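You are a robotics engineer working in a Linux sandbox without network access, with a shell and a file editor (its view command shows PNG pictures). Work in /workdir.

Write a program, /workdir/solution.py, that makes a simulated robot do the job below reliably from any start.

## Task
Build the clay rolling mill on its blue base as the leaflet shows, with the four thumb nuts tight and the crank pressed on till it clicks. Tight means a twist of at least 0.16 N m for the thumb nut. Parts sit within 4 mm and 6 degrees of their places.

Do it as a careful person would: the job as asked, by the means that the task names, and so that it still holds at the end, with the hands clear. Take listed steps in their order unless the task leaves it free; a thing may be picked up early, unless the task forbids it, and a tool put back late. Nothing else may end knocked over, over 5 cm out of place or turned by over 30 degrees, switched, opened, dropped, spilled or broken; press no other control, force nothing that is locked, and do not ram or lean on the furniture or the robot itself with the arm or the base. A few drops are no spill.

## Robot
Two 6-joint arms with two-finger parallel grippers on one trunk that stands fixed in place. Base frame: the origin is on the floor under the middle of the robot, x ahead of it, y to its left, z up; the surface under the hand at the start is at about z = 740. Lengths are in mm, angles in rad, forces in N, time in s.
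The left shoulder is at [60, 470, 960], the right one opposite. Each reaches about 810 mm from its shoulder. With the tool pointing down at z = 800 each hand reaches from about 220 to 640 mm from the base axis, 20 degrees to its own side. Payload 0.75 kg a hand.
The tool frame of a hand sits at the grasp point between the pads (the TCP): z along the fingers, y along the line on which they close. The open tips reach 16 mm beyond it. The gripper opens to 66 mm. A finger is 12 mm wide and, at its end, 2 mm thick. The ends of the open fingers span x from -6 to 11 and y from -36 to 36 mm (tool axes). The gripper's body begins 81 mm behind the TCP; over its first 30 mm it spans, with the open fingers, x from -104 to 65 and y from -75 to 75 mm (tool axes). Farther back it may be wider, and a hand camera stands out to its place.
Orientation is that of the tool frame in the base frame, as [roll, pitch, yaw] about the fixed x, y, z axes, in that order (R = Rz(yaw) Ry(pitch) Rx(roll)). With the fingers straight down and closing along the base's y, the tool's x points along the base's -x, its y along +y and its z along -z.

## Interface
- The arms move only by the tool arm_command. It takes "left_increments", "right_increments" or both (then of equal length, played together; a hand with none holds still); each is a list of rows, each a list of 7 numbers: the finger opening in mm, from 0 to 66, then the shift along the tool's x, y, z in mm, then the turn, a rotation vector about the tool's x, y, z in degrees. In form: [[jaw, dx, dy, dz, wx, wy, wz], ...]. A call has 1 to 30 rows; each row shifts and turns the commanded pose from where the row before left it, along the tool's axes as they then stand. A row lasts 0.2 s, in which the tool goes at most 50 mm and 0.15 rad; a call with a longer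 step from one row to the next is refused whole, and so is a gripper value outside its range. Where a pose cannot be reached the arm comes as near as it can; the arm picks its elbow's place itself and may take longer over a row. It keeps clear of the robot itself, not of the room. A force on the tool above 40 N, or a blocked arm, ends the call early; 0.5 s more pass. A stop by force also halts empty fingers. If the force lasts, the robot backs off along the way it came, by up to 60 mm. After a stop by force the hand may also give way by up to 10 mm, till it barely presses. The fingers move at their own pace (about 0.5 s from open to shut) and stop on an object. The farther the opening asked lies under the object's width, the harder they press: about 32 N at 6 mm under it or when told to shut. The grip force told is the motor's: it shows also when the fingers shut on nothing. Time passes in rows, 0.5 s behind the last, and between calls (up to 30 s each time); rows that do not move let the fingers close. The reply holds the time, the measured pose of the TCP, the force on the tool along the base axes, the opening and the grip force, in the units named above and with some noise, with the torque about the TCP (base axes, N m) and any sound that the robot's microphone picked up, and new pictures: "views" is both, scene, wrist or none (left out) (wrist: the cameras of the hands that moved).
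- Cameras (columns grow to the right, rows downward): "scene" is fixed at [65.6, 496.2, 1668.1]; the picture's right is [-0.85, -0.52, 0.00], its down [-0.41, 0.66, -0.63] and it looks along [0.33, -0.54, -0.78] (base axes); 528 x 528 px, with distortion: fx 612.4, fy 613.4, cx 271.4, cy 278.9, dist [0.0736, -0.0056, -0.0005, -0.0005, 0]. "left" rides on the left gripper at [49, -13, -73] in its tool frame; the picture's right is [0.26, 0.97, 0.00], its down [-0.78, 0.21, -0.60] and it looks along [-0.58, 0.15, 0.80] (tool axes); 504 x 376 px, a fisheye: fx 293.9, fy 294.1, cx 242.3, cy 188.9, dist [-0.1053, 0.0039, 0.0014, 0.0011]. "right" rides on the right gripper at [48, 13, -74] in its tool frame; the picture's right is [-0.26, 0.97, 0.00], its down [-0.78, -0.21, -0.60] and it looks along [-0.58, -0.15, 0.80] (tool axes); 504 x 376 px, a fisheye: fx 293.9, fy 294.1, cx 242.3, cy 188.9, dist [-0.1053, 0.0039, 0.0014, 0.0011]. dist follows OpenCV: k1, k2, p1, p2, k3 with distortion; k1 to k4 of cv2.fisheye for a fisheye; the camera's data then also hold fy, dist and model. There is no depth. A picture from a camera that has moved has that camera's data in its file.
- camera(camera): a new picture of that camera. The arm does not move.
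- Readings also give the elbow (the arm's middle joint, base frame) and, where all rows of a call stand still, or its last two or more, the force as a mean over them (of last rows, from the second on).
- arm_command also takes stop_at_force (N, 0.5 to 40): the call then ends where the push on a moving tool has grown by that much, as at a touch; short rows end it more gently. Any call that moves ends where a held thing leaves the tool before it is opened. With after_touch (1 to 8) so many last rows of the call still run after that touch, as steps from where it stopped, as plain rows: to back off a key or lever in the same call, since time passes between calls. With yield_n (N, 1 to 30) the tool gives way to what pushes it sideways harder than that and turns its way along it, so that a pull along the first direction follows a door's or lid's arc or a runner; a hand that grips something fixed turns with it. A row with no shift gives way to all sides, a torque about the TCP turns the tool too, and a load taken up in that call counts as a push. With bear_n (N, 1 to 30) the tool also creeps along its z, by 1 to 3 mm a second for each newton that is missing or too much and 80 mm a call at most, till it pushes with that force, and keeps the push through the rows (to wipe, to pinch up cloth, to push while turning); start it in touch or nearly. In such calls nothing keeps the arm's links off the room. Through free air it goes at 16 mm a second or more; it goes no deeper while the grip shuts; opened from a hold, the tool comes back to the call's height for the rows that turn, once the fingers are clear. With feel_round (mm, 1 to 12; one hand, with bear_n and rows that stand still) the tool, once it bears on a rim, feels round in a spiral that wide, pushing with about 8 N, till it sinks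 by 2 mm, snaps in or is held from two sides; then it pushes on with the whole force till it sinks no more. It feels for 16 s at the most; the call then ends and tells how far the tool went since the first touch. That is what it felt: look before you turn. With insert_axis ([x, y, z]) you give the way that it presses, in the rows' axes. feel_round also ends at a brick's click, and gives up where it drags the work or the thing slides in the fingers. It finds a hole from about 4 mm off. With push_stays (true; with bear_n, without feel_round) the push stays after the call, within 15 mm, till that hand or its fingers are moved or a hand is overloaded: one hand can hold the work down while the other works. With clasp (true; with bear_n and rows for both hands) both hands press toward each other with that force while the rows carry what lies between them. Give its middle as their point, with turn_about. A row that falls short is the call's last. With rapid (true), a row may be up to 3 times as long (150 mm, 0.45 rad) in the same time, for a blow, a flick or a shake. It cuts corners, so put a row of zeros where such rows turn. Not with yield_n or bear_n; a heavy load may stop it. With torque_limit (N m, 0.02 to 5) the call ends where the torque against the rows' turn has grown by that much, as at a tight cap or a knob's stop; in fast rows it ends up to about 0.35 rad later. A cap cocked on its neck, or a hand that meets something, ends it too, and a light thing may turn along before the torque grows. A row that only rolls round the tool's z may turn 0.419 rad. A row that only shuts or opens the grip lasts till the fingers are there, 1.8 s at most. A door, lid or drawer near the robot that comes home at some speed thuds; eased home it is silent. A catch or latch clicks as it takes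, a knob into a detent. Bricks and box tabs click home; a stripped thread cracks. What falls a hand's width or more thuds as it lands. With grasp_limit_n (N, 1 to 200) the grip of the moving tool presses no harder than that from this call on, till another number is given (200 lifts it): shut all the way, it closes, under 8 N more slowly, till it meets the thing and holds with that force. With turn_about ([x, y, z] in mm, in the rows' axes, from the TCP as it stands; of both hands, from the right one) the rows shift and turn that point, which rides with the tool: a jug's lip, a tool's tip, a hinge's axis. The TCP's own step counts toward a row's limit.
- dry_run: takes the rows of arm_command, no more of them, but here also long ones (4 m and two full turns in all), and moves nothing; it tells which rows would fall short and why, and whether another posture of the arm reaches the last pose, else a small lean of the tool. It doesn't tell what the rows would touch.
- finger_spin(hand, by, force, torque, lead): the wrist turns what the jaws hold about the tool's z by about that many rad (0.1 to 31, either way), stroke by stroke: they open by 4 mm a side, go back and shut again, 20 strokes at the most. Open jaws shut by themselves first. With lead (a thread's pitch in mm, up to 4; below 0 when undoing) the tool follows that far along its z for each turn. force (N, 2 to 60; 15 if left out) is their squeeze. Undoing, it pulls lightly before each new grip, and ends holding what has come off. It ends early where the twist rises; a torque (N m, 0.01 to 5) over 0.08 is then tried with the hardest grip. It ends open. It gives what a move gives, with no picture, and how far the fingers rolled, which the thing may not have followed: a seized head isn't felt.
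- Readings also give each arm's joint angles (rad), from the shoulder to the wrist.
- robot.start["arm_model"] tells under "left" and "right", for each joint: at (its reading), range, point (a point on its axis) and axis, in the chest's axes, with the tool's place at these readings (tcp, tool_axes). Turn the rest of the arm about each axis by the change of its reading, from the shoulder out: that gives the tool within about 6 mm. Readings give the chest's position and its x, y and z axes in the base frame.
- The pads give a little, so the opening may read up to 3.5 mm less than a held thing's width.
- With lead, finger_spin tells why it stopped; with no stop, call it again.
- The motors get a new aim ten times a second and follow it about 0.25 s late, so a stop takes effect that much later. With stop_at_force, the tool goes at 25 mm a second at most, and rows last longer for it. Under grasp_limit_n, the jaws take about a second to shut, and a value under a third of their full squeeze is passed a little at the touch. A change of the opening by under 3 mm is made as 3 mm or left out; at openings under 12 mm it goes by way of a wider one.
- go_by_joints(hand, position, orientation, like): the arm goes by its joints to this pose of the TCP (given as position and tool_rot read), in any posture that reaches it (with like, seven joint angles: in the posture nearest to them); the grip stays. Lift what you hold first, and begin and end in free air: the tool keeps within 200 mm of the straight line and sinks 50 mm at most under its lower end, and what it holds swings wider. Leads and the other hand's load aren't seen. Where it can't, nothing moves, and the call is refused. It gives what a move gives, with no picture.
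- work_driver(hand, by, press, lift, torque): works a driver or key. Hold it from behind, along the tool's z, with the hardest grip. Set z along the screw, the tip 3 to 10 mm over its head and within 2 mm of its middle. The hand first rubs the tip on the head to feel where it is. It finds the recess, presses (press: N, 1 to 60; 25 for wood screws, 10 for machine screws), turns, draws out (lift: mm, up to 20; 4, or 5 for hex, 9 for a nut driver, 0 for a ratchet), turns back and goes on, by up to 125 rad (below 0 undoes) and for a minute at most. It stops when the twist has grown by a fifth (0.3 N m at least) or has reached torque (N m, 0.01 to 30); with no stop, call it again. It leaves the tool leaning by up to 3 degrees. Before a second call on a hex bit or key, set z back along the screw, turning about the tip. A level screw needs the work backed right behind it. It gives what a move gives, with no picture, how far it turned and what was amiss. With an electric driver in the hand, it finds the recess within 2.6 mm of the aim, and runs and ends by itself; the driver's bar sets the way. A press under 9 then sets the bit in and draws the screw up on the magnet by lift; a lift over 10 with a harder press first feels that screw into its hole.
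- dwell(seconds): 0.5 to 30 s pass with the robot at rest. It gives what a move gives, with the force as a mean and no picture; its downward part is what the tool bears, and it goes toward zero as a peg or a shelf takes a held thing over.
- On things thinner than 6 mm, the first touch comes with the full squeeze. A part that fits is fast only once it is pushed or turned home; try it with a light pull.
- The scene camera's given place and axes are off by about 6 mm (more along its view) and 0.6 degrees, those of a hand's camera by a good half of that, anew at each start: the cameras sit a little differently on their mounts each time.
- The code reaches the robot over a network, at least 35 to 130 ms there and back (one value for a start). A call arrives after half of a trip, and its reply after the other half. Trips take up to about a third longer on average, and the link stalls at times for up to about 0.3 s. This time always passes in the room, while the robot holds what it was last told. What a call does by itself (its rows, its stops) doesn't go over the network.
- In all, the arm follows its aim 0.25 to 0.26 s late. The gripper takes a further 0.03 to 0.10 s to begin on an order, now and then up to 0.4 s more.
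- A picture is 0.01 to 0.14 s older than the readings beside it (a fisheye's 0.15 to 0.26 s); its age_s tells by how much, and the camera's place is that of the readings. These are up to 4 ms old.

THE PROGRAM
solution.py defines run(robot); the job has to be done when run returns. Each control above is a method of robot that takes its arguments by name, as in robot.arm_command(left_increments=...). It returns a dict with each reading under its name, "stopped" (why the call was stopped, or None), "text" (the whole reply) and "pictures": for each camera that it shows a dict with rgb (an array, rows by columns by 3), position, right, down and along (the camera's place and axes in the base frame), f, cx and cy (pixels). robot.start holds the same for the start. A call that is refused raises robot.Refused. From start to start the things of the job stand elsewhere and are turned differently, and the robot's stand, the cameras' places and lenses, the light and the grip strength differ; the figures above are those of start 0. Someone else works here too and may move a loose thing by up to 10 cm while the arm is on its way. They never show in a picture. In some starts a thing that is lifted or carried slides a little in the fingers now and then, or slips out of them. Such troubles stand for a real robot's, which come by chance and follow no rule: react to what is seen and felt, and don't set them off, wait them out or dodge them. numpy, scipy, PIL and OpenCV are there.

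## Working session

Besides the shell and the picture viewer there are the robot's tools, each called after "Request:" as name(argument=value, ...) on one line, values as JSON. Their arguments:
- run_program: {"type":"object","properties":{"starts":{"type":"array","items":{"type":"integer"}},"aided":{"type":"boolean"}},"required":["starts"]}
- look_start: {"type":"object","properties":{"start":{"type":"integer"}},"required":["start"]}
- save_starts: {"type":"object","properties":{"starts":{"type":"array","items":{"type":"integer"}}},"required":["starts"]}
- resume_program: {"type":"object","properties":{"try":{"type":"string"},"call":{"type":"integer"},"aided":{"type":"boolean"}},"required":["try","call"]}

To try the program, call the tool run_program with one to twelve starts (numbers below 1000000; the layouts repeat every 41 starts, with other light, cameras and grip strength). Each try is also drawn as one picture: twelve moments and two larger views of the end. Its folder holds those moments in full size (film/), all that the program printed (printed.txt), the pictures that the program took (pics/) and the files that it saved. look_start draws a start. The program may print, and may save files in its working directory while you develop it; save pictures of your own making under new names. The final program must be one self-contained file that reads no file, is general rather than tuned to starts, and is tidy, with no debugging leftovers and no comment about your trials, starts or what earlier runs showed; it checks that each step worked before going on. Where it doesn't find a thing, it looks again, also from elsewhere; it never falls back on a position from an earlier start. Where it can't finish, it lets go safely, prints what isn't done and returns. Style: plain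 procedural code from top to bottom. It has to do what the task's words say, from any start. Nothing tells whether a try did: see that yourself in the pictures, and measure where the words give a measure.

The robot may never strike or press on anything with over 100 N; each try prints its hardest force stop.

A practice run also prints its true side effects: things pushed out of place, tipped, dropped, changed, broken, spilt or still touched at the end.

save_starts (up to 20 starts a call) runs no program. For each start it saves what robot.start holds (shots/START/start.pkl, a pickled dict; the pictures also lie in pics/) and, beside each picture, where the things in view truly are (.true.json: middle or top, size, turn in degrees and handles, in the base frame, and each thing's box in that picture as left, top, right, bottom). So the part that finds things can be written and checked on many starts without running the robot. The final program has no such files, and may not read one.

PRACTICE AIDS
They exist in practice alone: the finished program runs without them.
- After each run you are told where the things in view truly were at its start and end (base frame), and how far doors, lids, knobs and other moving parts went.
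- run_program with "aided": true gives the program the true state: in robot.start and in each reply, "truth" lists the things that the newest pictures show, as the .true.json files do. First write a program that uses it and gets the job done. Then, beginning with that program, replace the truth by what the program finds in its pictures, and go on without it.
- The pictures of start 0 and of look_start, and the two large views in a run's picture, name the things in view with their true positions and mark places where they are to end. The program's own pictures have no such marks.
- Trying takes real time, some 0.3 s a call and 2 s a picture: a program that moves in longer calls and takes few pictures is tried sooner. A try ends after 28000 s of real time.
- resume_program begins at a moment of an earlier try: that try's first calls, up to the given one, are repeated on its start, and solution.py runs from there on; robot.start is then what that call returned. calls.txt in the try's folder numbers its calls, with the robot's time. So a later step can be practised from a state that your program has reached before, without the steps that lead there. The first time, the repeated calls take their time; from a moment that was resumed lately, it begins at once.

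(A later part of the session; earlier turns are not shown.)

```bash
cd /workdir; sed -n 1,330p dev/src/e_see.py
```

```text
# ---------------------------------------------------------------- pictures

def project(lens, P):
    r = np.hypot(P[:, 0], P[:, 1]) + 1e-9
    angle = np.minimum(np.arctan2(r, P[:, 2]), 1.35)
    bent = angle * np.polyval([*lens["dist"][::-1], 1], angle ** 2) / r
    return np.c_[lens["cx"] + lens["f"] * bent * P[:, 0], lens["cy"] + lens["fy"] * bent * P[:, 1]]


def ray(lens, uv):
    v = (uv - np.array([lens["cx"], lens["cy"]])) / [lens["f"], lens["fy"]]
    angles = np.linspace(0, 1.35, 200)
    angle = np.interp(norm(v), angles * np.polyval([*lens["dist"][::-1], 1], angles ** 2), angles)
    return np.r_[np.sin(angle) * unit(v), np.cos(angle)]


def pixels(image, uv):
    """Values at these pixels; zero outside the picture."""
    u, v = np.round(uv).astype(int).T
    inside = (u >= 0) & (v >= 0) & (u < image.shape[1]) & (v < image.shape[0])
    return np.where(inside, image[v * inside, u * inside], np.zeros(1, image.dtype))


def fill(image, uv):
    cv2.fillConvexPoly(image, cv2.convexHull(np.round(uv * 4).astype(np.int32)), 1, shift=2)


def grow(mask, by):
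    return cv2.dilate(mask.astype(np.uint8), np.ones((2 * by + 1, 2 * by + 1), np.uint8)) > 0


def open_view(picture):
    smooth = cv2.GaussianBlur(picture["rgb"].astype(np.float32), (0, 0), 0.7)
    red, green, blue = np.moveaxis(16 * np.sqrt(smooth + 8), 2, 0)
    v, u = np.mgrid[:smooth.shape[0], :smooth.shape[1]]
    free = (u > 2) & (v > 2) & (u < u.max() - 2) & (v < v.max() - 2)
    free &= np.hypot(u - picture["cx"], v - picture["cy"]) < 262
    tones = np.dstack([(red + green + blue) / 3, 1.3 * (red - green), 1.1 * (blue - (red + green) / 2)])
    return Record(lens=picture, smooth=smooth, tones=tones, free=free)


def hide_fingers(view, arm):
    mask = np.zeros(view.free.shape, np.uint8)
    for side, piece in product(PAIR, FINGER):
        corners = apply(inverse(arm.mount), (piece + Y * arm.gap / 2) * [1, side, 1])
        for k in range(len(corners)):
            for other in corners[:k]:
                fill(mask, project(view.lens, np.vstack([np.linspace(corners[k], other, 4), corners.mean(0)])))
    view.free &= ~grow(mask, 2)


def sort_colours(view, arm):
    """Masks of the kit's colours, judged against the grey of the table."""
    image = cv2.GaussianBlur(view.smooth, (0, 0), 0.7) + 4
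    sample = image[view.free][::5]
    tint = np.log(sample / sample[:, 1:2]) - np.log(arm.grey / arm.grey[1])
    table = sample[(np.abs(tint).max(1) < (0.06 if arm.knows_grey else 0.2)) & (sample[:, 1] > 55)]
    if len(table) > 600:
        arm.grey, arm.knows_grey = np.median(table, 0), True
    red, light, blue = np.moveaxis(np.log(image / arm.grey), 2, 0)
    red, blue = red - light, blue - light
    view.tints = np.dstack([red, blue, light])
    hue, strength = np.arctan2(blue, red) / DEG, np.hypot(red, blue)

    def tinted(low, high, least):
        return (hue > low) & (hue < high) & (strength > least)

    view.colours = {
        "blue": tinted(108, 160, 0.1), "green": tinted(-160, -115, 0.15), "red": tinted(-22, 12, 0.35),
        "orange": tinted(-46, -24, 0.3) | tinted(-65, -24, 0.66), "yellow": tinted(-110, -67, 0.25),
        "wood": tinted(-67, -47, 0.22) & (strength < 0.66), "black": (strength < 0.16) & (light < -0.45),
        "white": (strength < 0.15) & (light > 0.2), "grey": (strength < 0.08) & (light > -0.6) & (light < 0.25)}
    view.shades = {**view.colours, "white": (strength < 0.22) & (light > -0.35), "black": (strength < 0.2) & (light < -0.2)}


def hidden(solids, eye, P):
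    """Which of the points lie behind or in one of the solids."""
    d = P - eye
    d[np.abs(d) < 1e-9] = 1e-9
    result = np.zeros(len(P), bool)
    for s in solids:
        if s.form == "box":
            t0, t1 = (s.a + 0.15 - eye) / d, (s.b - 0.15 - eye) / d
            enter, leave = np.minimum(t0, t1).max(1), np.maximum(t0, t1).min(1)
        else:
            n = unit(s.b - s.a)
            along, speed = (eye - s.a) @ n, d @ n + 1e-9
            off, drift = eye - s.a - along * n, d - speed[:, None] * n
            a, b = (drift ** 2).sum(1) + 1e-9, drift @ off
            root = np.sqrt(np.maximum(b * b - a * (off @ off - (s.r - 0.15) ** 2), 0))
            t0, t1 = (0.15 - along) / speed, (norm(s.b - s.a) - 0.15 - along) / speed
            enter = np.maximum((-b - root) / a, np.minimum(t0, t1))
            leave = np.minimum((-b + root) / a, np.maximum(t0, t1))
        result |= (enter < leave) & (enter < 1) & (leave > 0)
    return result


def in_sight(view, kind, C, P, others):
    """Which points of a thing at C, in the camera's frame, the picture can show."""
    Q = apply(C, P)
    seen = (Q[:, 2] > 10) & pixels(view.free, project(view.lens, Q))
    seen[seen] = ~hidden(kind.solids, inverse(C)[:3, 3], P[seen])
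    for other, back in others:
        seen[seen] = ~hidden(other.solids, back[:3, 3], apply(back, Q[seen]))
    return seen


def outline(kind, eye):
    edges = [kind.edges]
    for s in kind.solids:
        if s.form == "rod":
            n = unit(s.b - s.a)
            out = eye - s.a - n * (n @ (eye - s.a))
            sine = s.r / norm(out)
            for side in PAIR if sine < 0.95 else ():
                flank = s.r * (unit(out) * sine + side * np.cross(n, unit(out)) * np.sqrt(1 - sine ** 2))
                edges.append(line(s.a + flank, s.b + flank))
    return np.vstack(edges)


def silhouette(view, kind, C, colour=None):
    mask = np.zeros(view.free.shape, np.uint8)
    for solid, rim in zip(kind.solids, kind.rims):
        Q = apply(C, rim)
        if colour in (None, solid.colour) and (Q[:, 2] > 5).any():
            fill(mask, project(view.lens, Q[Q[:, 2] > 5]))
    return mask > 0


def edge_points(view, C, edges):
    """Pixels of edge points, the normals there, and how a step of the thing shifts them along these."""
    P = edges[:, :3]
    uv = project(view.lens, apply(C, P))
    slopes = np.stack([(project(view.lens, apply(C, P + 0.01 * axis)) - uv) / 0.01 for axis in (X, Y, Z)], 2)
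    along = np.einsum("nij,nj->ni", slopes, edges[:, 3:])
    normal = along[:, ::-1] * [1, -1] / (np.linalg.norm(along, axis=1)[:, None] + 1e-9)
    J = np.einsum("ni,nij->nj", normal, slopes)
    return uv, normal, np.c_[J, np.cross(P, J)]


def find_edges(view, uv, normal, span):
    """How far along its normal each point's edge lies, and how clear it is."""
    gap = 0.5 if span < 8 else 1.0
    steps = np.arange(-span - 2 * gap, span + 2.01 * gap, gap)
    profile = 0
    for aside in (-1.5, 0, 1.5):
        at = (uv + aside * normal[:, ::-1] * [1, -1])[:, None] + steps[:, None] * normal[:, None]
        profile = profile + cv2.remap(view.tones, at.astype(np.float32), None, cv2.INTER_LINEAR,
                                      borderMode=cv2.BORDER_REPLICATE) / 3
    slope = np.linalg.norm(profile[:, 2:] - profile[:, :-2], axis=2) / (2 * gap)
    before, here, after, steps = slope[:, :-2], slope[:, 1:-1], slope[:, 2:], steps[2:-2]
    score = np.sqrt(here) * (here >= before) * (here >= after) * np.exp(-0.5 * (steps / (0.8 * span)) ** 2)
    best = np.arange(len(uv)), score.argmax(1)
    a, b, c = before[best], here[best], after[best]
    offset = steps[best[1]] + gap * np.clip(0.5 * (a - c) / np.minimum(a - 2 * b + c, -1e-6), -0.5, 0.5)
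    return offset, np.clip((b - 1.2) / 4, 0, 1) * (score[best] > 0)


def find_mount(arm, pictures):
    """The hand camera's true place on the gripper, from the edges of the open fingers in the mean of its pictures."""
    picture = {**pictures[-1], "rgb": np.mean([p["rgb"] for p in pictures], 0)}
    given = frame(np.array([picture["right"], picture["down"], picture["along"]]).T, picture["position"])
    given = from_step(to_step(inverse(arm.read) @ given))
    finger = np.vstack([line((-4.18, 0.9, 8), (-23.84, 6.36, -46), 2.5), line((7.9, 0.08, 16.9), (2.6, 0.08, 16.9), 0.9),
                        line((10, 5.06, 10), (16.02, 18.03, -20), 1.7)]) + np.r_[Y * arm.gap / 2, 0, 0, 0]
    edges = np.vstack([finger, finger * [1, -1, 1, 1, -1, 1]])
    view, firmness, best = open_view(picture), np.diag(np.r_[[3.0] * 3, [0.004] * 3] ** -2), (-1, None)
    for guess in product(range(-6, 7, 4), range(-6, 7, 4), range(-15, 16, 5)):
        step = np.r_[given[:3, :3] @ guess, 0, 0, 0]
        for span in (16, 14, 10, 8, 6, 4, 3, 2, 2):
            uv, normal, J = edge_points(view, inverse(given) @ from_step(step), edges)
            offset, weight = find_edges(view, uv, normal, span)
            weight *= pixels(view.free, uv) / (1 + (4 * offset / span) ** 2)
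            step += np.linalg.solve(J.T @ (weight[:, None] * J) + firmness, J.T @ (weight * offset) - firmness @ step)
        if weight.sum() > best[0]:
            best = weight.sum(), step
    return inverse(from_step(best[1])) @ given


# ---------------------------------------------------------------- where things are
#
# One Kalman filter holds the errors of both arms and the poses of all things. A thing's pose is
# kept relative to what carries it: the table, an arm or the base.

ARM_STATE = len(ARM_SPREAD)
GRID = np.array(list(product(np.arange(150, 800, 10), np.arange(-600, 610, 10), [TABLE])))


def slot(job, item):
    if item.kind is None:
        first = ARM_STATE * (item is job.arms[1])
        return slice(first, first + ARM_STATE)
    first = 2 * ARM_STATE + 6 * [t is item for t in job.things].index(True)
    return slice(first, first + 6)


def place_of(item):
    if item is None:
        return np.eye(4)
    return true_pose(item) if item.kind is None else place_of(item.carrier) @ item.pose


def spot(item):
    return place_of(item)[:3, 3]


def middle_of(thing):
    return apply(place_of(thing), thing.kind.middle)


def loosen(job, thing, mm, degrees, afresh=False, axes=None):
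    """Widens what is known of a thing's pose, by these spreads along and about the room's axes or the given ones."""
    own, T = slot(job, thing), place_of(thing)
    if afresh:
        job.doubt[own], job.doubt[:, own] = 0, 0
    axes = adjoint(inverse(T) @ (shift(T[:3, 3]) if axes is None else axes))
    axes = axes * np.r_[np.ones(3) * mm, np.ones(3) * degrees * DEG]
    job.doubt[own, own] += axes @ axes.T


def put_on_table(job, thing, T, mm, degrees):
    thing.carrier, thing.pose = None, T
    give = 1.5 if thing.kind in (IDLER, DRIVER, CRANK) else 0.15 if T[2, 2] > 0.99 else 0.7
    loosen(job, thing, (mm, mm, give), (give, give, degrees), afresh=True)


def add_thing(job, kind, T, mm, degrees):
    strayed = job.base is not None
    thing = Record(kind=kind, seen=0, missed=0, seen_at=-1, shown=0.0, votes=0.0, moves=0, lay=T, number=job.count,
                   strayed=strayed, doubtful=strayed)
    job.count += 1
    job.things.append(thing)
    job.doubt = np.pad(job.doubt, (0, 6))
    put_on_table(job, thing, T, mm, degrees)
    return thing


def forget(job, thing):
    if thing.seen:
        job.last_place[thing.kind.name] = spot(thing)
    own = slot(job, thing)
    job.doubt = np.delete(np.delete(job.doubt, own, 0), own, 1)
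    job.things = [t for t in job.things if t is not thing]


def adjoint(T):
    R = T[:3, :3]
    return np.block([[R, np.cross(T[:3, 3], R.T).T], [np.zeros((3, 3)), R]])


def turn_round(job, thing, twin):
    """Takes a thing to lie the other way round, which is known as well as the first."""
    own, A = slot(job, thing), adjoint(inverse(twin))
    thing.pose, job.doubt[own] = thing.pose @ twin, A @ job.doubt[own]
    job.doubt[:, own] = job.doubt[:, own] @ A.T


def sensitivity(job, item):
    """How the filter's state moves an arm's tool or a thing, in its own axes."""
    A = np.zeros((6, len(job.doubt)))
    if item.kind is None:
        if item.slopes is None:
            back = inverse(true_pose(item))
            item.slopes = np.array([to_step(back @ true_pose(item, None, item.errors + 1e-5 * e)) / 1e-5
                                    for e in np.eye(ARM_STATE)]).T
        A[:, slot(job, item)] = item.slopes
        return A
    A[:, slot(job, item)] = np.eye(6)
    return A if item.carrier is None else A + adjoint(inverse(item.pose)) @ sensitivity(job, item.carrier)


def expect(job, arm, thing):
    """A thing's pose in the camera, its sensitivity and its covariance."""
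    T = inverse(true_pose(arm)) @ place_of(thing)
    A = sensitivity(job, thing) - adjoint(inverse(T)) @ sensitivity(job, arm)
    floor = np.diag(np.r_[[0.25] * 3, [0.25 / thing.kind.radius] * 3] ** 2)
    return inverse(arm.mount) @ T, A, A @ job.doubt @ A.T + floor


def best_shift(view, shape, colour, span):
    """The shift in the picture that lays a shape best over a colour's mask, and how well it lies there."""
    x, y, w, h = cv2.boundingRect(shape.astype(np.uint8))
    if w == 0:
        return np.zeros(2), -1.0
    pad = span + 4
    window = np.pad(colour, pad)[y:y + h + 2 * pad, x:x + w + 2 * pad] - 0.4
    window *= np.pad(view.free, pad)[y:y + h + 2 * pad, x:x + w + 2 * pad]
    shape = np.pad(shape[y:y + h, x:x + w], 4)
    stencil = (1.5 * shape - 0.5 * grow(shape, 4)) / shape.sum()
    score = cv2.matchTemplate(window.astype(np.float32), stencil.astype(np.float32), cv2.TM_CCORR)
    _, best, _, at = cv2.minMaxLoc(score - 0.03 * ((np.indices(score.shape) / span - 1) ** 2).sum(0))
    return np.array(at, float) - span, best


def colour_share(view, kind, C, others, shape, masks):
    """The share of a thing's visible faces that has its colour."""
    thin = len(kind.skin) // 1000 * 2 + 1
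    P, paint = kind.skin[::thin], kind.paint[::thin]
    uv = project(view.lens, apply(C, P))
    seen = in_sight(view, kind, C, P, others) & (paint != "") & pixels(~grow(~shape, 1), uv)
    hits = sum(pixels(masks[c], uv[seen & (paint == c)]).sum() for c in set(paint[seen]))
    return hits / max(1, seen.sum())


def fit(job, view, arm, thing):
    """Fits a thing's edges to the picture, starting from where it is expected."""
    kind = thing.kind
    C0, A, S = expect(job, arm, thing)
    middle, camera, others = apply(C0, kind.middle), inverse(true_pose(arm) @ arm.mount), []
    for other in job.things:
        C = camera @ place_of(other)
        centre = apply(C, other.kind.middle)
        wide = sum(np.arcsin(min(1, k.radius / norm(c))) for k, c in ((kind, middle), (other.kind, centre)))
        if other is not thing and unit(centre) @ unit(middle) > np.cos(wide):
            others.append((other.kind, inverse(C)))
    step, C, edges = np.zeros(6), C0, None
    for lap in range(20):
        if lap % 3 == 0:
            edges = outline(kind, inverse(C)[:3, 3])
            edges = edges[in_sight(view, kind, C, edges[:, :3], others)]
            if len(edges) < 14:
                return None
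        uv, normal, J = edge_points(view, C, edges)
        if lap == 0:
            unsure = np.percentile(np.sqrt(np.einsum("ni,ij,nj->n", J, S, J)), 85)
            span = np.clip(2 * unsure + 1.5, 2, 14)
        if lap == 0 and unsure > 3 and thing.carrier is None:
            shape = silhouette(view, kind, C, kind.colour)
            offset = normal @ best_shift(view, shape, view.colours[kind.colour], int(min(3 * unsure, 45)))[0]
```

```bash
cd /workdir; sed -n 331,603p dev/src/e_see.py
```

```text
            weight = np.full(len(uv), 0.05)
        else:
            offset, clear = find_edges(view, uv, normal, span)
            weight = clear / (1 + (3 * offset / span) ** 2) / (0.3 * span) ** 2
        H = J.T @ (weight[:, None] * J)
        evidence = J.T @ (weight * offset) + H @ step
        pull = np.linalg.solve(np.eye(6) + H @ S, evidence)
        moved, step = np.abs(J @ (S @ pull - step)).max(), S @ pull
        C = C0 @ from_step(step)
        if lap > 0 and span == 2 and moved < 0.15:
            break
        if lap > 0 and (moved < 0.08 * span or lap % 4 == 0):
            span = max(0.68 * span, 2)
    shape = silhouette(view, kind, C)
    rim = ~(pixels(shape, uv + 2.5 * normal) & pixels(shape, uv - 2.5 * normal))
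    rim = rim if rim.sum() > 8 else np.ones(len(uv), bool)
    whole = ~hidden(kind.solids, inverse(C)[:3, 3], kind.edges[:, :3])
    met, masks = (np.abs(offset) < 1.3) & (clear > 0.3), view.shades if thing.seen else view.colours
    return Record(C=C, H=H, slope=evidence - H @ step, others=others, surprise=np.sqrt(step @ pull), shape=shape,
                  range=norm(middle), share=colour_share(view, kind, C, others, shape, masks),
                  support=met[rim].mean(), agreement=met.mean(),
                  shown=in_sight(view, kind, C, kind.edges[whole, :3], others).mean())


def absorb(job, arm, thing, result, change):
    """Adds what one fit says to the change that the filter's state still has to make."""
    C, A, S = expect(job, arm, thing)
    gain = job.doubt @ A.T @ np.linalg.inv(np.eye(6) + result.H @ S)
    job.doubt = job.doubt - gain @ result.H @ A @ job.doubt
    job.doubt = (job.doubt + job.doubt.T) / 2
    return change + gain @ (result.slope + result.H @ (to_step(inverse(C) @ result.C) - A @ change))


def commit(job, change):
    for arm in job.arms:
        arm.errors, arm.slopes = arm.errors + change[slot(job, arm)], None
    for thing in job.things:
        thing.pose = thing.pose @ from_step(change[slot(job, thing)])


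def fade(job, arm):
    """The passing part of an arm's error is lost as the arm moves on."""
    mm, degrees = apart(arm.faded_at, arm.read)
    keep, last = 0.85 * np.exp(-(mm + 3 * degrees) / 80), slot(job, arm).stop
    own = slice(last - 6, last)
    arm.errors[-6:] *= keep
    job.doubt[own] *= keep
    job.doubt[:, own] *= keep
    job.doubt[own, own] += (1 - keep ** 2) * np.diag(ARM_SPREAD[-6:] ** 2)
    arm.faded_at, arm.slopes = arm.read, None
    return own, keep


def convincing(result, strict=False):
    if result is None:
        return False
    if strict:
        return result.share > 0.6 and result.support > 0.72 and result.shown > 0.5 and result.surprise < 5
    plain = result.share > 0.7 and result.support > 0.85
    return result.share > 0.4 and result.support > 0.55 and result.shown > 0.12 and result.surprise < (8 if plain else 5.5)


def accept(job, view, arm, thing, result):
    commit(job, absorb(job, arm, thing, result, np.zeros(len(job.doubt))))
    view.fits.append((thing, result))
    thing.seen, thing.missed, thing.seen_at = thing.seen + 1, 0, job.looks
    view.known |= grow(result.shape, 2)
    if thing.kind.telltale and thing.carrier is None and (thing.kind is DRIVER or thing.strayed and result.range < 230):
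        thing.votes += telltale_vote(view, thing.kind, result)
        if thing.votes < 0:
            thing.votes *= -1
            turn_round(job, thing, thing.kind.twin)


def fit_loosely(job, view, arm, thing, mm, degrees):
    """Tries whether a thing has been shifted a little; if it is not found so, nothing changes."""
    before = job.doubt.copy()
    loosen(job, thing, (mm, mm, 0), (0, 0, degrees))
    result = fit(job, view, arm, thing)
    if convincing(result, strict=True):
        return result
    job.doubt = before
    return None


def track(job, view, arm, thing):
    result = fit(job, view, arm, thing)
    thing.shown = 0.0 if result is None else result.shown
    in_view = thing.shown > 0.55 and result.range < 480
    if in_view and not convincing(result) and thing.carrier is None:
        result = fit_loosely(job, view, arm, thing, 6, 8) or result
    if convincing(result):
        accept(job, view, arm, thing, result)
    elif in_view and thing.carrier is None:
        thing.missed += 2 if result.share < 0.25 else 1
        if thing is not job.base and thing.missed >= min(thing.seen, 2 if result.range < 260 else 3):
            forget(job, thing)
    elif result is not None and result.share > 0.4:
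        view.known |= grow(result.shape, 2)


def refit(job, view, arm, thing, guesses, mm, degrees, axes=None):
    """Unless the picture plainly bears out a thing's pose, tries these others, with that spread, and keeps the best."""
    def merit(result):
        return result.support + 0.3 * min(result.share, 0.9) + min(result.shown, 0.3) if convincing(result) else 0

    best = max([merit(result) + 0.08 for other, result in view.fits if other is thing] + [1.2]), thing.pose, None
    if best[0] > 1.5:
        return
    before = job.doubt.copy()
    loosen(job, thing, mm, degrees, axes=axes)
    for guess in guesses:
        thing.pose = guess
        result = fit(job, view, arm, thing)
        if merit(result) > best[0]:
            best = merit(result), guess, result
    _, thing.pose, result = best
    if result is None:
        job.doubt = before
    else:
        accept(job, view, arm, thing, result)


def on_plane(view, uv, height):
    eye, direction = view.camera[:3, 3], view.camera[:3, :3] @ ray(view.lens, uv)
    return eye + direction * (height - eye[2]) / min(direction[2], -0.05)


def in_work_area(job, P):
    far = np.where(np.abs(P[:, 1] - job.leaflet[1]) < 220, job.leaflet[0] + 20, 740)
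    return ((P[:, 0] > job.edge - 25) & (P[:, 0] < far) & (np.abs(P[:, 1]) < 640)).all()


def first_guess(view, kind, colour, seed, p):
    """The upright pose near p that best covers the patch of colour at the seed."""
    core, best = kind.rims[0].mean(0), (0.33, None)
    span = int(0.6 * kind.radius * view.lens["f"] / norm(p - view.camera[:3, 3])) + 3
    for yaw in np.arange(0, kind.period, 12 * DEG):
        T = frame(turn(Z * yaw), p) @ shift(-core)
        offset, score = best_shift(view, silhouette(view, kind, inverse(view.camera) @ T, kind.colour), colour, span)
        if kind is CRANK:
            hub = silhouette(view, kind, inverse(view.camera) @ T, "black")
            score += best_shift(view, hub, view.colours["black"], 3)[1] - 0.3
        if score > best[0]:
            best = score, shift(on_plane(view, seed + offset, p[2]) - p) @ T
    return best[1]


def discover(job, view, arm, kind):
    """Looks for upright things of a kind in those patches of its colour that nothing known explains."""
    colour = view.colours[kind.colour] & view.free & ~view.known
    depth = cv2.distanceTransform(cv2.morphologyEx(colour.astype(np.uint8), cv2.MORPH_CLOSE, np.ones((3, 3))),
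                                  cv2.DIST_L2, 3)
    for _ in range(25):
        _, thick, _, seed = cv2.minMaxLoc(depth)
        if thick < 2.5:
            return
        cv2.circle(depth, seed, int(2 * thick + 8), 0, -1)
        p = on_plane(view, seed, TABLE + kind.lies + kind.rims[0][:, 2].mean())
        scale = view.lens["f"] / norm(p - view.camera[:3, 3])
        if not in_work_area(job, p[None]) or scale < 0.6 or not 0.1 * kind.radius < thick / scale < kind.radius + 5:
            continue
        T = first_guess(view, kind, colour, seed, p)
        if T is None or not in_work_area(job, apply(T, kind.rims[0])):
            continue
        clashing = [t for t in job.things if t.kind is not REST and distance(
            kind.solids, apply(inverse(T) @ place_of(t), t.kind.skin)).min() < -4]
        if any(t.seen_at == job.looks or t.carrier is not None for t in clashing if t.kind.radius > 0.5 * kind.radius):
            continue
        thing = add_thing(job, kind, T, 4, 7)
        result = fit(job, view, arm, thing)
        if not convincing(result, strict=True) or not stands_out(view, kind, result.shape):
            forget(job, thing)
            continue
        loosen(job, thing, (25, 25, 0), (0, 0, 6))
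        accept(job, view, arm, thing, result)
        depth[view.known] = 0
        for other in clashing:
            if other.carrier is None:
                forget(job, other)


def stands_out(view, kind, shape):
    """Whether a shape lies on the bare table and its colour ends with it."""
    around = grow(shape, 8) & ~grow(shape, 3) & view.free & ~view.known
    return (view.colours["grey"][around].sum() > 0.4 * around.sum()
            and view.colours[kind.colour][around].sum() < 0.25 * around.sum())


def telltale_vote(view, kind, result):
    """How much better a groove or a long journal shows where it is expected than at the thing's other side."""
    clearness = []
    for C in result.C, result.C @ kind.twin:
        edges = outline(kind.telltale, inverse(C)[:3, 3])
        edges = edges[in_sight(view, kind, C, edges[:, :3], result.others)]
        if len(edges) < 8:
            return 0.0
        clearness.append(find_edges(view, *edge_points(view, C, edges)[:2], 2)[1].mean())
    return clearness[0] - clearness[1]


def study(job, arm, picture):
    """Brings all that is known up to date with one picture of a hand's camera."""
    fade(job, arm)
    job.looks += 1
    view = open_view(picture)
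    view.known, view.fits = np.zeros_like(view.free), []
    hide_fingers(view, arm)
    sort_colours(view, arm)
    for thing in sorted(job.things, key=lambda t: (t.carrier is not None, t.missed, -t.kind.radius)):
        if thing.kind is not REST:
            track(job, view, arm, thing)
    for kind in KINDS:
        view.camera = true_pose(arm) @ arm.mount
        if not of_kind(job, BASE) if kind is BASE else arm.knows_base and wanted(job, kind):
            discover(job, view, arm, kind)
        arm.knows_base |= any(t.seen_at == job.looks for t in of_kind(job, BASE))
    return view


def of_kind(job, kind):
    return sorted((t for t in job.things if t.kind is kind), key=lambda t: (t.missed - t.seen))


def stance_of(thing):
    ups = [(place_of(thing) @ S)[2, :3] for S in thing.kind.alike]
    return max(thing.kind.stances, key=lambda stance: (ups @ stance.pose[2, :3]).max())


def upright(thing):
    return frame(turn(Z * heading(thing.pose)), [*thing.pose[:2, 3], TABLE + thing.kind.lies])


def study_all(job, replies):
    """Works through the first pictures twice, and after each pass solves for arms and things at once."""
    for trust in (1.0, 0.25):
        job.things, job.doubt, views = [], np.diag(np.tile(trust * ARM_SPREAD, 2) ** 2), []
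        for arm, reply in replies:
            take_readings(arm, reply)
            views.append(study(job, arm, reply["pictures"][arm.name]))
        for _ in range(4):
            job.doubt = np.pad(np.diag(np.tile(ARM_SPREAD, 2) ** 2), (0, 6 * len(job.things)))
            change = np.zeros(len(job.doubt))
            for arm in job.arms:
                arm.errors[-6:] = 0
                change[slot(job, arm)] = -arm.errors
            for thing in job.things:
                put_on_table(job, thing, upright(thing), 60, 20)
            for (arm, reply), view in zip(replies, views):
                take_readings(arm, reply)
                passing, keep = fade(job, arm)
                change[passing] *= keep
                for thing, result in view.fits:
                    if known(job, thing) and apart(expect(job, arm, thing)[0], result.C)[1] < 20:
                        change = absorb(job, arm, thing, result, change)
            commit(job, change)
    for (arm, reply), view in zip(replies, views):
        take_readings(arm, reply)
        map_table(job, arm, view)


def map_table(job, arm, view):
    """Counts for each place on the table how often it was in sight, and how often it was bare."""
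    P = apply(inverse(true_pose(arm) @ arm.mount), GRID)
    uv = project(view.lens, P)
    watched = (P[:, 2] > 10) & (np.linalg.norm(P, axis=1) < 480) & pixels(view.free & ~view.known, uv)
    job.watched += watched
    job.bare += watched & pixels(view.colours["grey"], uv)


def known(job, thing):
    return any(t is thing for t in job.things)
```

```bash
cd /workdir; cat dev/src/f_plan.py dev/src/g_order.py
```

```text
# ---------------------------------------------------------------- planning grips and paths

EASY_REACH, FULL_REACH, TRUNK = 530.0, 594.0, 160.0
JOINT_MARGIN = np.array([0.3, 0.022, 0.15, 0.13, 0.17, 0.05])
HAND = [box((-28, 28), (-77, 77), (-125, -81)), box((-32, 32), (-32, 32), (-235, -125)),
        box((-106, -28), (-25, 25), (-140, -87)), box((28, 66), (-26, 26), (-100, -70))]
HAND_CORNERS = np.vstack([list(product(*zip(s.a, s.b))) for s in HAND])
# Fingers that come in askew turn a block into line as they close. These are such turns, each with its cost.
STRAIGHT = [(np.zeros(3), 0)]
ASKEW = sorted(((np.array([a, 0, b]) * DEG, abs(a) / 5 + abs(b) / 4)
                for a, b in product((0, 12, -12, 24, -24), (0, 22, -22))), key=lambda tilt: tilt[1])


def make_holds(points, width, leans, closes_along_x=False, tilts=STRAIGHT):
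    """Ways to hold a thing, as tool frames in its own frame, with the lean about the closing line."""
    base = pointing((0, 0, 0), 90.0 * closes_along_x)
    return [Record(tool=shift(p) @ base @ spin(-Y * lean * DEG), width=width, lean=lean, tilts=tilts,
                   cost=cost + abs(lean) / 20 + (lean / 35) ** 2) for p, cost in points for lean in leans]


def equip_kinds():
    """Gives each kind its holds, and the turns that leave it alike."""
    leans, half_turn = (0, 10, -10, 20, -20, 30, -30, 40, -40, 50), [np.eye(4), spin(Z * np.pi)]
    for kind in KINDS:
        kind.alike = half_turn
    for kind in (BEARING, SPACER, CAP):
        top = kind.solids[0].b[2]
        kind.holds = make_holds([((x, 0, top + up), abs(x) / 8 + abs(up + 4) / 12)
                                 for x, up in ((0, -4), (0, 1), (-15, -2), (15, -2), (-30, -2))], 20, leans, tilts=ASKEW)
    for kind in (IDLER, DRIVER):
        kind.holds = make_holds([((0, 0, 8), 0), ((0, 0, 12), 1), ((0, -14, 11), 1.5), ((0, 14, 11), 1.5)], 32, leans, True)
        kind.holds += [Record(**{**vars(h), "tool": spin(Z * np.pi) @ h.tool}) for h in kind.holds]
        kind.alike = [spin(Y * a * DEG) for a in (0, 12, -12, 24, -24)]
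    IDLER.alike = IDLER.alike + [spin(Z * np.pi) @ S for S in IDLER.alike]
    BOARD.holds = make_holds([((0, y, 65.5), abs(y) / 20) for y in (0, -25, 25)], 52, leans, True)
    BOARD.holds += make_holds([((0, s * 48.2, 70), 2.5) for s in PAIR], 52, leans, True)
    BOARD.holds += make_holds([((0, s * 48.2, 74), 3) for s in PAIR], 7.7, leans)
    NUT.holds = make_holds([((0, 0, 20.5), 0)], 25, (0,))
    for lean in (10, 20, 30, 38, 46, 53):
        NUT.holds += make_holds([(apply(pointing(Z * 12, 0, lean), (-3.5, 0, -9 - lean / 20)), 0)], 25, (lean,))
    NUT.alike = [spin(Z * a * DEG) for a in range(0, 360, 15)]
    CRANK.holds = []
    for lean, side in product((-30, -20, -10, 0, 10), PAIR):
        tip = pointing((21 + 0.12 * lean, -20, 2), 90 - 90 * side, side * lean)
        CRANK.holds += [Record(tool=tip @ shift((-3.8, 0, -17)), width=7.5, lean=lean, tilts=STRAIGHT,
                               cost=2 - 2 * side + (lean + 30) / 7)]
    CRANK.alike = [np.eye(4)]


def hand_corners(T, gap):
    return apply(T, np.vstack([[(x, s * (gap / 2 + 2), 17) for x in (-2, 9) for s in PAIR], HAND_CORNERS]))


def over_table(corners):
    return min(corners[:4, 2].min() - TABLE + 2, corners[4:, 2].min() - TABLE - 8)


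def add_stance(kind, turned, then, width, pinches):
    """Adds a way of lying toppled, turned by these degrees, with the stance that follows on the way up.

    A pinch is a point for the pads' middle and the bearing toward which the fingers lean for that step.
    """
    def suits(stance, hold):
        return max(over_table(hand_corners(shift(Z * TABLE) @ stance.pose @ S @ hold.tool, width)) for S in kind.alike) > 2

    T = spin(np.multiply(turned, DEG))
    stance = Record(pose=shift(-Z * apply(T, kind.cloud)[:, 2].min()) @ T, period=2 * np.pi, then=then, holds=[])
    for (p, bearing), lean in product(pinches, (1, -1, 20, -20, 30, -30, 40, -40, 50, -50, 60)):
        tool = pointing(apply(stance.pose, p), bearing + 180 * (lean < 0), lean) @ shift((-3.5, 0, -9))
        tool[2, 3] += max(0, 2.5 - hand_corners(tool, width)[:4, 2].min())
        hold = Record(tool=inverse(stance.pose) @ tool, width=width, lean=lean, tilts=STRAIGHT, cost=abs(lean) / 40)
        stance.holds += [hold] * bool(suits(stance, hold))
    stance.onward = [hold for hold in stance.holds if suits(then, hold)]
    kind.stances.append(stance)
    return stance


def equip_stances():
    """Gives each kind the ways in which it can lie, first the one in which it is laid out."""
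    for kind in KINDS[1:]:
        kind.stances = [Record(pose=shift(Z * z), period=kind.period, then=None, holds=kind.holds, onward=kind.holds)
                        for z in ((kind.lies, 16) if kind in (IDLER, DRIVER) else (kind.lies,))]
        kind.standing = kind.stances[-1]
    for kind in (BEARING, SPACER, CAP):
        top = kind.solids[0].b[2]
        end = add_stance(kind, (0, 90, 0), kind.standing, 20, [((-24, 0, top - 9), 180)])
        add_stance(kind, (90, 0, 0), end, top, [((-14, 2, top / 2), 0), ((14, 2, top / 2), 180)])
        if kind.telltale:
            add_stance(kind, (180, 0, 0), end, 20, [((-24, 0, 9), 0)])
    add_stance(BOARD, (0, 71.4, 0), BOARD.standing, 7.7, [((-15, s * 48.2, 65.5), 180) for s in PAIR])
    end = add_stance(BOARD, (65.3, 0, 0), BOARD.standing, 52, [((0, 48.2, 60), 90), ((0, 20, 55), 90)])
    add_stance(BOARD, (180, 0, 0), end, 19, [((0, 18, 14), 90)])
    side = add_stance(NUT, (0, 90, 0), NUT.standing, 25, [(Z * 12, 180)])
    add_stance(NUT, (0, 53, 0), NUT.standing, 25, [(Z * 12, 180)])
    add_stance(NUT, (0, 180, 0), side, 25, [(Z * 12, 180)])


equip_kinds()
equip_stances()


def strain(arm, T, grace=0.0):
    """How awkward a pose is for an arm; infinite where it cannot get there."""
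    far = reach(arm, T)
    if far > FULL_REACH + 2 * grace:
        return np.inf
    q = joints_of(arm, T)
    if far > FULL_REACH - 12 or q[1] > JOINT_HIGH[1] - 0.08:
        q = joints_for(arm, T)
    room = (np.minimum(q - JOINT_LOW, JOINT_HIGH - q) - JOINT_MARGIN).min()
    return np.inf if room < 0 else (max(0, far - EASY_REACH) / 28) ** 2 + max(0, 1 - room / 0.3) * 2 + abs(q[5]) / 4


def cloud_of(things):
    return np.vstack([np.zeros((0, 3))] + [apply(place_of(t), t.kind.cloud) for t in things])


def obstacles(job, *leave_out):
    return cloud_of([t for t in job.things if not any(t is o for o in leave_out) and not in_hand(t)])


def in_hand(thing):
    return thing.carrier is not None and thing.carrier.kind is None


def hand_distance(Q, gap):
    """Distance of points, given in the tool frame, from the hand."""
    x, y, back = Q[:, 0] - 3, np.abs(Q[:, 1]) - gap / 2, 17 - Q[:, 2]
    width = np.maximum(-x - np.minimum(5 + 0.36 * back, 31), x - np.minimum(6.5 + 0.27 * back, 24))
    out = np.c_[0.95 * width, np.maximum(-y, 0.92 * (y - np.minimum(2.2 + 0.43 * back, 26))), np.abs(back - 49) - 49]
    finger = np.linalg.norm(np.maximum(out, 0), axis=1) + np.minimum(out.max(1), 0)
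    return np.minimum(finger, distance(HAND, Q))


def clearance(job, T, gap, cloud, load=None):
    """How far the hand at T, and the thing that it holds, keep from table, trunk, leaflet and the points."""
    corners = hand_corners(T, gap)
    low, high = corners.min(0) - 30, corners.max(0) + 30
    room = min(over_table(corners), corners[:, 0].min() - TRUNK + 10)
    facing = corners[np.abs(corners[:, 1] - job.leaflet[1]) < 230]
    if len(facing):
        room = min(room, (job.leaflet[0] + 0.3 * (facing[:, 2] - TABLE) - facing[:, 0]).min())
    near = cloud[((cloud > low) & (cloud < high)).all(1)]
    if len(near):
        room = min(room, hand_distance(apply(inverse(T), near), gap).min())
    if load is not None:
        carried = T @ load.pose
        near = cloud[np.linalg.norm(cloud - apply(carried, load.kind.middle), axis=1) < load.kind.radius + 30]
        room = min(room, apply(carried, load.kind.cloud)[:, 2].min() - TABLE,
                   distance(load.kind.solids, apply(inverse(carried), near)).min(initial=30))
    return room


def crowding(room):
    return np.inf if room < 1.0 else 2 * max(0, 1 - room / 5) ** 2


def backed(T, by):
    return T @ shift(-Z * by)


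def way_to_take(job, arm, kind, T, hold, cloud):
    """The best tool pose for taking a thing at T with this hold."""
    best = Record(cost=np.inf)
    for tilt, extra in hold.tilts:
        if extra >= best.cost:
            break
        tools = [(spin(tilt, apply(S @ hold.tool, 10 * Z)) @ S @ hold.tool, S) for S in kind.alike]
        options = [(strain(arm, T @ tool) + extra + norm(S[:2, 2]), tool, S) for tool, S in tools]
        for cost, tool, S in sorted(options, key=lambda o: o[0]):
            for rank, spare in enumerate((17, 28, 38) if extra else (14, 9)):
                if cost + rank < best.cost:
                    jaw = min(66, hold.width + spare)
                    total = cost + rank + crowding(min(clearance(job, backed(T @ tool, by), jaw, cloud) for by in (0, 20, 45)))
                    if total < best.cost:
                        best = Record(cost=total, arm=arm, hold=hold, jaw=jaw, tool=tool, held=inverse(S @ hold.tool))
    return best


def way_to_put(job, arm, goals, tool, width, cloud, drops=(0,), rise=25, grace=0.0):
    """The best of the goal poses for a thing that is held with the tool at `tool` in its frame."""
    best = Record(cost=np.inf)
    for cost, k in sorted((strain(arm, shift(Z * rise) @ T @ tool, grace) + extra, k) for k, (T, extra) in enumerate(goals)):
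        T = goals[k][0]
        for drop in drops:
            if cost + drop / 8 < best.cost:
                room = grace + min(clearance(job, shift(Z * (drop + up)) @ T @ tool, width + 4, cloud) for up in (0, rise / 2))
                if cost + drop / 8 + crowding(room) < best.cost:
                    best = Record(cost=cost + drop / 8 + crowding(room), goal=T, drop=drop)
    return best


def alike_goals(kind, T):
    return [(T @ S, norm(S[:2, 2])) for S in kind.alike]


def way_to_fit(job, arm, seat, site, tool, width, cloud, grace=0.0):
    """The best way of bringing a held thing to its seat on a mill at `site`."""
    kind, T = seat.kind, site @ seat.pose
    lean = np.arccos(min(1, -tool[2, 2])) / DEG
    if kind is NUT and lean > 5 or kind is BOARD and width < 20:
        return Record(cost=np.inf)
    if kind is CRANK:
        # With its arm raised and the fingers leaning toward the gap between the nuts, there is most room for them.
        raised = (11.5 if tool[0, 0] < 0 else 15) * DEG - np.arctan2(tool[0, 2], -tool[2, 2])
        goals = [(shift(-8 * T[:3, 1]) @ T @ spin(-Y * raised), 0)]
        way = way_to_put(job, arm, goals, tool, width, cloud, grace=grace + 4, rise=0)
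        return Record(cost=way.cost, goal=T @ spin(-Y * raised), drop=0)
    drops = (0, 4, 8, 12) if kind in (BEARING, SPACER, CAP) else (0,)
    rise = 20 if kind is NUT else 0.6 * (TABLE + STUD_TOP - T[2, 3])
    return way_to_put(job, arm, alike_goals(kind, T), tool, width, cloud, drops, rise, grace)


def fitting_holds(job, seat, site, cloud):
    """The holds with which an arm could bring a part to this seat, best first."""
    ways = [(hold.cost + way_to_fit(job, arm, seat, site, hold.tool, hold.width, cloud).cost, arm, hold)
            for arm in job.arms for hold in seat.kind.holds if abs(hold.lean) <= (20 if seat.entry > 20 else 30)]
    if min(w[0] for w in ways) == np.inf:
        raise Trouble(f"no hand reaches the place of the {seat.kind.name}")
    return sorted((w for w in ways if w[0] < np.inf), key=lambda w: w[0])


def direct_way(job, kind, T, fitting, cloud):
    """The best way of taking a thing at T that also suits its seat."""
    best = Record(cost=np.inf)
    cloud = np.vstack([cloud, apply(T, kind.cloud)])
    for cost, arm, hold in fitting:
        if cost < best.cost:
            way = way_to_take(job, arm, kind, T, hold, cloud)
            way.cost += cost
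            best = way if way.cost < best.cost else best
    return best


def find_bounds(job):
    """The table's near edge and the foot of the leaflet, from the map of the bare table."""
    x, y = (GRID[:, :2] - spot(job.base)[:2]).T
    rows = np.unique(GRID[:, 0])
    bare = np.array([job.bare[m].sum() / max(1, job.watched[m].sum()) for m in (
        (GRID[:, 0] == row) & (np.abs(y) < 170) for row in rows)]) > 0.6
    behind = rows[~bare & (rows > spot(job.base)[0] + 130)]
    job.edge = rows[bare].min() - 5
    job.leaflet = behind.min(initial=rows[-1]) - 5, spot(job.base)[1]


def bare_table(job):
    """A map of how far each place is from anything but the bare table."""
    bare = (job.bare >= 1) & (job.bare >= 0.6 * job.watched)
    bare = cv2.morphologyEx(np.pad(bare.reshape(65, -1), 1).astype(np.uint8), cv2.MORPH_CLOSE, np.ones((3, 3)))
    bare[[0, -1]], bare[:, [0, -1]] = 0, 0
    return 10 * cv2.distanceTransform(bare, cv2.DIST_L2, 5)[1:-1, 1:-1].ravel() - 5


def grid_index(P):
    cell = np.clip(np.round((P[:, :2] - GRID[0, :2]) / 10).astype(int), 0, (64, 120))
    return cell[:, 0] * 121 + cell[:, 1]


def free_table(job, cloud):
    """A map of how far each place is from all these points and from the edges of the bare table."""
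    free = np.ones(len(GRID), np.uint8)
    free[grid_index(cloud)] = 0
    return np.minimum(10 * cv2.distanceTransform(free.reshape(65, -1), cv2.DIST_L2, 5).ravel() - 5, bare_table(job))


def ways_to_take(job, thing, holds, *leave_out):
    """The best way of taking a thing for each arm and each lean."""
    cloud = obstacles(job, *leave_out)
    ways = [way_to_take(job, arm, thing.kind, place_of(thing), hold, cloud) for arm in job.arms for hold in holds]
    best = {}
    for way in sorted((w for w in ways if w.cost < np.inf), key=lambda w: w.cost + w.hold.cost):
        best.setdefault((way.arm.name, way.hold.lean), way)
    return list(best.values())


def way_round(job, thing, takes, stance, onward, keep_clear, later):
    """One of the takes and a free place for the thing in this stance, where an onward hold can take it among `later`."""
    kind, cloud = thing.kind, obstacles(job, thing)
    free, options = free_table(job, np.vstack([cloud, keep_clear])), []
    places = (free > 22) & (np.round(GRID[:, :2] / 10) % 2 == 0).all(1) & (np.abs(GRID[:, 1]) < 470)
    for p, yaw in product(GRID[places] if takes else (), np.arange(0, stance.period, 30 * DEG)):
        T = frame(turn(Z * yaw), p) @ stance.pose
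        room = free[grid_index(apply(T, kind.cloud[::9]))].min()
        second = min(c + least_strain(arm, kind, T, hold) for c, arm, hold in onward[:4]) if room >= 14 else np.inf
        if second < np.inf:
            extra = 3 * max(0, 1 - room / 35) + norm(p - spot(thing)) / 300
            options += [(w.cost + w.hold.cost + least_strain(w.arm, kind, T, w.hold) + second + extra, extra, w, T)
                        for w in takes[:8]]
    best = Record(cost=np.inf)
    for bound, extra, way, T in sorted(options, key=lambda o: o[0])[:400]:
        if bound >= best.cost - 0.5:
            break
        put = way_to_put(job, way.arm, alike_goals(kind, T), way.hold.tool, way.hold.width + 6, cloud)
        if put.cost < np.inf:
            cost = way.cost + way.hold.cost + put.cost + extra + direct_way(job, kind, T, onward[:6], later).cost
            best = Record(cost=cost, thing=thing, take=way, goal=put.goal) if cost < best.cost else best
    return best


def least_strain(arm, kind, T, hold):
    if norm(T[:3, 3] - arm.shoulder) > FULL_REACH + 60 + 3 * abs(hold.lean):
        return np.inf
    return min(strain(arm, T @ S @ hold.tool) for S in kind.alike[::1 + (kind is NUT)])


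def within_reach(arm, T):
    wrist = T[:3, 3] - arm.links[2] * T[:3, 2] - arm.shoulder
    allowed = np.sqrt(max(0, FULL_REACH ** 2 - wrist[2] ** 2))
    return shift(-unit(wrist * [1, 1, 0]) * max(0, norm(wrist[:2]) - allowed)) @ T


def path_to(job, arm, T):
    """A joint path to T that rises as far as needed to pass over everything. A load is kept as low as that allows."""
    def room(q):
        return clearance(job, true_pose(arm, q), arm.jaw, cloud, arm.held)

    def above(end):
        return joints_along(arm, [end] + [within_reach(arm, shift(Z * (z - end[2, 3])) @ end) for z in heights])[1:]

    here, cloud, last = true_pose(arm), obstacles(job), joints_for(arm, T)
    mm, swing = apart(here, T)[0], np.abs(last - arm.joints).max()
    if swing < 0.5 and mm < 120 and min(map(room, straight(arm, here, T))) > min(12, room(arm.joints) - 0.5, room(last) - 0.5):
        return straight(arm, here, T)
    floor = (max if arm.held is None else min)(here[2, 3], T[2, 3])
    heights, count = np.arange(floor, max(floor, 1000) + 15, 15), int(max(mm / 12, swing / 0.06)) + 2
    levels = np.linspace(above(here), above(T), count, axis=1)
    needed = np.array([next((k + 1 for k in reversed(range(len(heights) - 1)) if room(levels[k, j]) < 15), 0)
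                       for j in range(count)])
    needed[[0, -1]] = np.maximum(needed[[0, -1]], (np.array([here[2, 3], T[2, 3]]) - floor) // 15)
    steps = np.arange(count)
    chosen = (needed - 2 * np.maximum(0, np.abs(steps - steps[:, None]) - 2)).max(1).clip(0, len(heights) - 1)
    middle = list(levels[chosen, steps])
    return straight(arm, here, true_pose(arm, middle[0])) + middle + straight(arm, true_pose(arm, middle[-1]), T)



# ---------------------------------------------------------------- planning the build

def make_seat(kind, p, entry, out=Z):
    """entry: how far from its seat, in the direction `out`, a part first meets what guides it there."""
    return Record(kind=kind, pose=shift(p), entry=entry, out=out, part=None, fitting=None, tight=False, done=False)


def make_seats():
    """The parts' places on the base, in the order of the leaflet."""
    def blocks(kind, z):
        return [make_seat(kind, (0, s * STUD_Y, z), STUD_TOP - z) for s in (1, -1)]

    return [*blocks(BEARING, PLATE), make_seat(IDLER, (0, 0, 46), 16),
            *(make_seat(BOARD, (s * POCKET_X, 0, 8), 8) for s in (1, -1)),
            *blocks(SPACER, 46), make_seat(DRIVER, (0, 0, 83), 16), *blocks(CAP, 83),
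            *(make_seat(NUT, (t * STUD_X, s * STUD_Y, 113), 13) for s in (1, -1) for t in (1, -1)),
            make_seat(CRANK, (0, -81, 83), 17, -Y)]


def wanted(job, kind):
    return sum(seat.kind is kind and seat.part is None for seat in job.seats)


def loose(job, kind):
    """The parts of a kind that still lie on the table, from left to right."""
    return sorted([t for t in of_kind(job, kind) if t.carrier is None][:wanted(job, kind)], key=lambda t: -spot(t)[1])


def all_there(job, kind):
    return len(loose(job, kind)) == wanted(job, kind)


def pairs(job):
    """Each empty seat with the loose part that is meant for it."""
    waiting = {kind.name: loose(job, kind) for kind in KINDS}
    return [(seat, waiting[seat.kind.name].pop(0)) for seat in job.seats if seat.part is None and waiting[seat.kind.name]]


def mill_cloud(job, T, seat):
    """The mill on a base at T, as it stands when a seat's turn comes."""
    earlier = job.seats[:[s is seat for s in job.seats].index(True)]
    return apply(T, np.vstack([BASE.cloud] + [apply(s.pose, s.kind.cloud) for s in earlier]))


def along(route):
    return [between(A, B, share) for A, B in zip(route, route[1:]) for share in np.linspace(0, 1, 9)]


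def swept(route):
    """Points of the table that the base's plate passes over."""
    plate = np.array(list(product(np.linspace(-75, 75, 17), np.linspace(-90, 90, 19), [0])))
    return np.vstack([apply(T, plate) for T in along(route)])


def in_lane(thing, route):
    """Whether the base would come too near to a thing on its route."""
    P = apply(place_of(thing), thing.kind.cloud[::3])
    P[:, 2] = np.maximum(TABLE, P[:, 2] - 20)
    gaps = [distance(BASE.solids[:1], apply(inverse(T), P)).min() for T in along(route)]
    return min(gaps) < min(9, gaps[0] - 1)


def awkwardness(job, T):
    """How far the arms have to stretch to the studs and pockets of a base at T."""
    tools = [pointing(apply(T, (s * STUD_X, t * STUD_Y, STUD_TOP + 30))) for s in PAIR for t in PAIR]
    tools.append(pointing(apply(T, (POCKET_X - 25, 0, 80))))
    return sum((max(0, min(reach(arm, tool) for arm in job.arms) - EASY_REACH) / 28) ** 2 for tool in tools)


def route_for_base(job):
    """Poses through which the base can slide to where the arms reach all of it easily."""
    here, options = upright(job.base), []
    nearest = min(max(job.edge + 82, 335), here[0, 3])
    for x, y in product(nearest + np.array([0, 10, 20]), range(-50, 51, 10)):
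        goal = shift((x, y, TABLE))
        for route in ([here, goal], [here, shift((x, here[1, 3], TABLE)), goal]):
            kinds = [t.kind for t in job.things if t is not job.base and t.carrier is None and in_lane(t, route)]
            effort = sum(100 if kind in (REST, IDLER, DRIVER) else 1 for kind in kinds) + 0.3 * len(route)
            options.append((awkwardness(job, goal) + apart(here, goal)[0] / 80 + effort, route))
    return min(options, key=lambda o: o[0])[1]


def stud_hold(job, arm, route):
    """The best pose of the tool, in the base's frame, for drawing it by the near stud on the arm's side."""
    others, best = obstacles(job, job.base), (np.inf, None)
    for height, yaw, lean in product((55, 70, 85), (30, 45, 60, 75), (15, 22, 29, 36, 43)):
        tool = pointing((-STUD_X, arm.side * STUD_Y, height), -arm.side * yaw, lean)
        cost = max(strain(arm, T @ tool) for T in route) + height / 20
        if cost < best[0] and (arm.side * apply(tool, HAND_CORNERS)[:, 1]).min() > 12:
            room = min(clearance(job, backed(T @ tool, by), 26, np.vstack([others, apply(T, BASE.cloud)]))
                       for T in (route[0], between(*route[:2], 0.5), *route[1:]) for by in (0, 20, 40))
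            if cost + crowding(room - 2) < best[0]:
                best = cost + crowding(room - 2), tool
    return best[1]


def fitters_of(fitting):
    """The arms that can fit a part without much trouble."""
    return list({arm.name: arm for cost, arm, _ in fitting if cost < fitting[0][0] + 4}.values())


def for_arms(arms, holds):
    return sorted(((hold.cost, arm, hold) for arm in arms for hold in holds), key=lambda h: h[0])


def way_aside(job, thing, keep_clear):
    """A way of moving a thing, as it lies, to any place where the hands can go on with it."""
    stance = stance_of(thing)
    stance = stance if stance.then else thing.kind.standing
    return way_round(job, thing, ways_to_take(job, thing, stance.holds), stance, for_arms(job.arms, stance.onward),
                     keep_clear, obstacles(job, thing))


def way_to_free(job, thing, keep_clear):
    """A way of moving aside a neighbour that keeps the hands from a thing."""
    for other in sorted(job.things, key=lambda t: norm(spot(t) - spot(thing)))[1:5]:
        if other.carrier is None and other.kind not in (BASE, REST, IDLER, DRIVER):
            for take in ways_to_take(job, thing, stance_of(thing).holds, other)[:1]:
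                tool = place_of(thing) @ take.tool
                hand = apply(tool, np.array(list(product((-20, 20, 60), range(-70, 71, 20), range(-150, 20, 10)))))
                way = way_aside(job, other, np.vstack([keep_clear, hand]))
                if way.cost < np.inf:
                    return way
    return Record(cost=np.inf)


def way_to_raise(job, thing, keep_clear):
    """A way of turning a thing that has fallen over onto its next side; else a step toward that."""
    stance = stance_of(thing)
    way = way_round(job, thing, ways_to_take(job, thing, stance.onward), stance.then,
                    for_arms(job.arms, stance.then.onward), keep_clear, obstacles(job, thing))
    if way.cost == np.inf:
        way = way_aside(job, thing, keep_clear)
    return way if way.cost < np.inf else way_to_free(job, thing, keep_clear)


def next_move(job, thing, fitting, mill, keep_clear):
    """Where to set a part down so that it can be fitted to the mill; else a step toward that."""
    if stance_of(thing).then:
        return way_to_raise(job, thing, keep_clear)
    kind, takes, fitters = thing.kind, ways_to_take(job, thing, thing.kind.holds), fitters_of(fitting)
    if not takes:
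        return way_to_free(job, thing, keep_clear)
    later = np.vstack([obstacles(job, thing, job.base), mill])
    way = way_round(job, thing, takes, kind.standing, fitting, keep_clear, later)
    if way.cost == np.inf and not any(w.arm is arm for w in takes for arm in fitters):
        way = way_round(job, thing, takes, kind.standing, for_arms(fitters, kind.holds), GRID[:0], obstacles(job, thing))
    return way_aside(job, thing, keep_clear) if way.cost == np.inf and len(keep_clear) else way


def next_clearing(job, route):
    """The way of moving the next part that has to go before the base is drawn along its route."""
    for seat, thing in sorted(pairs(job), key=lambda pair: abs(spot(pair[1])[1] - route[-1][1, 3]) + spot(pair[1])[0]):
        mill = mill_cloud(job, route[-1], seat)
        seat.fitting = seat.fitting or fitting_holds(job, seat, route[-1], mill)
        holds, cloud = for_arms(fitters_of(seat.fitting), thing.kind.holds), np.vstack([obstacles(job, job.base), mill])
        if thing.kind not in (IDLER, DRIVER) and thing.moves < 3 and (
                in_lane(thing, route) or direct_way(job, thing.kind, place_of(thing), holds, cloud).cost == np.inf):
            way = next_move(job, thing, seat.fitting, mill, swept(route))
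            if way.cost < np.inf:
                return way
    return None
```

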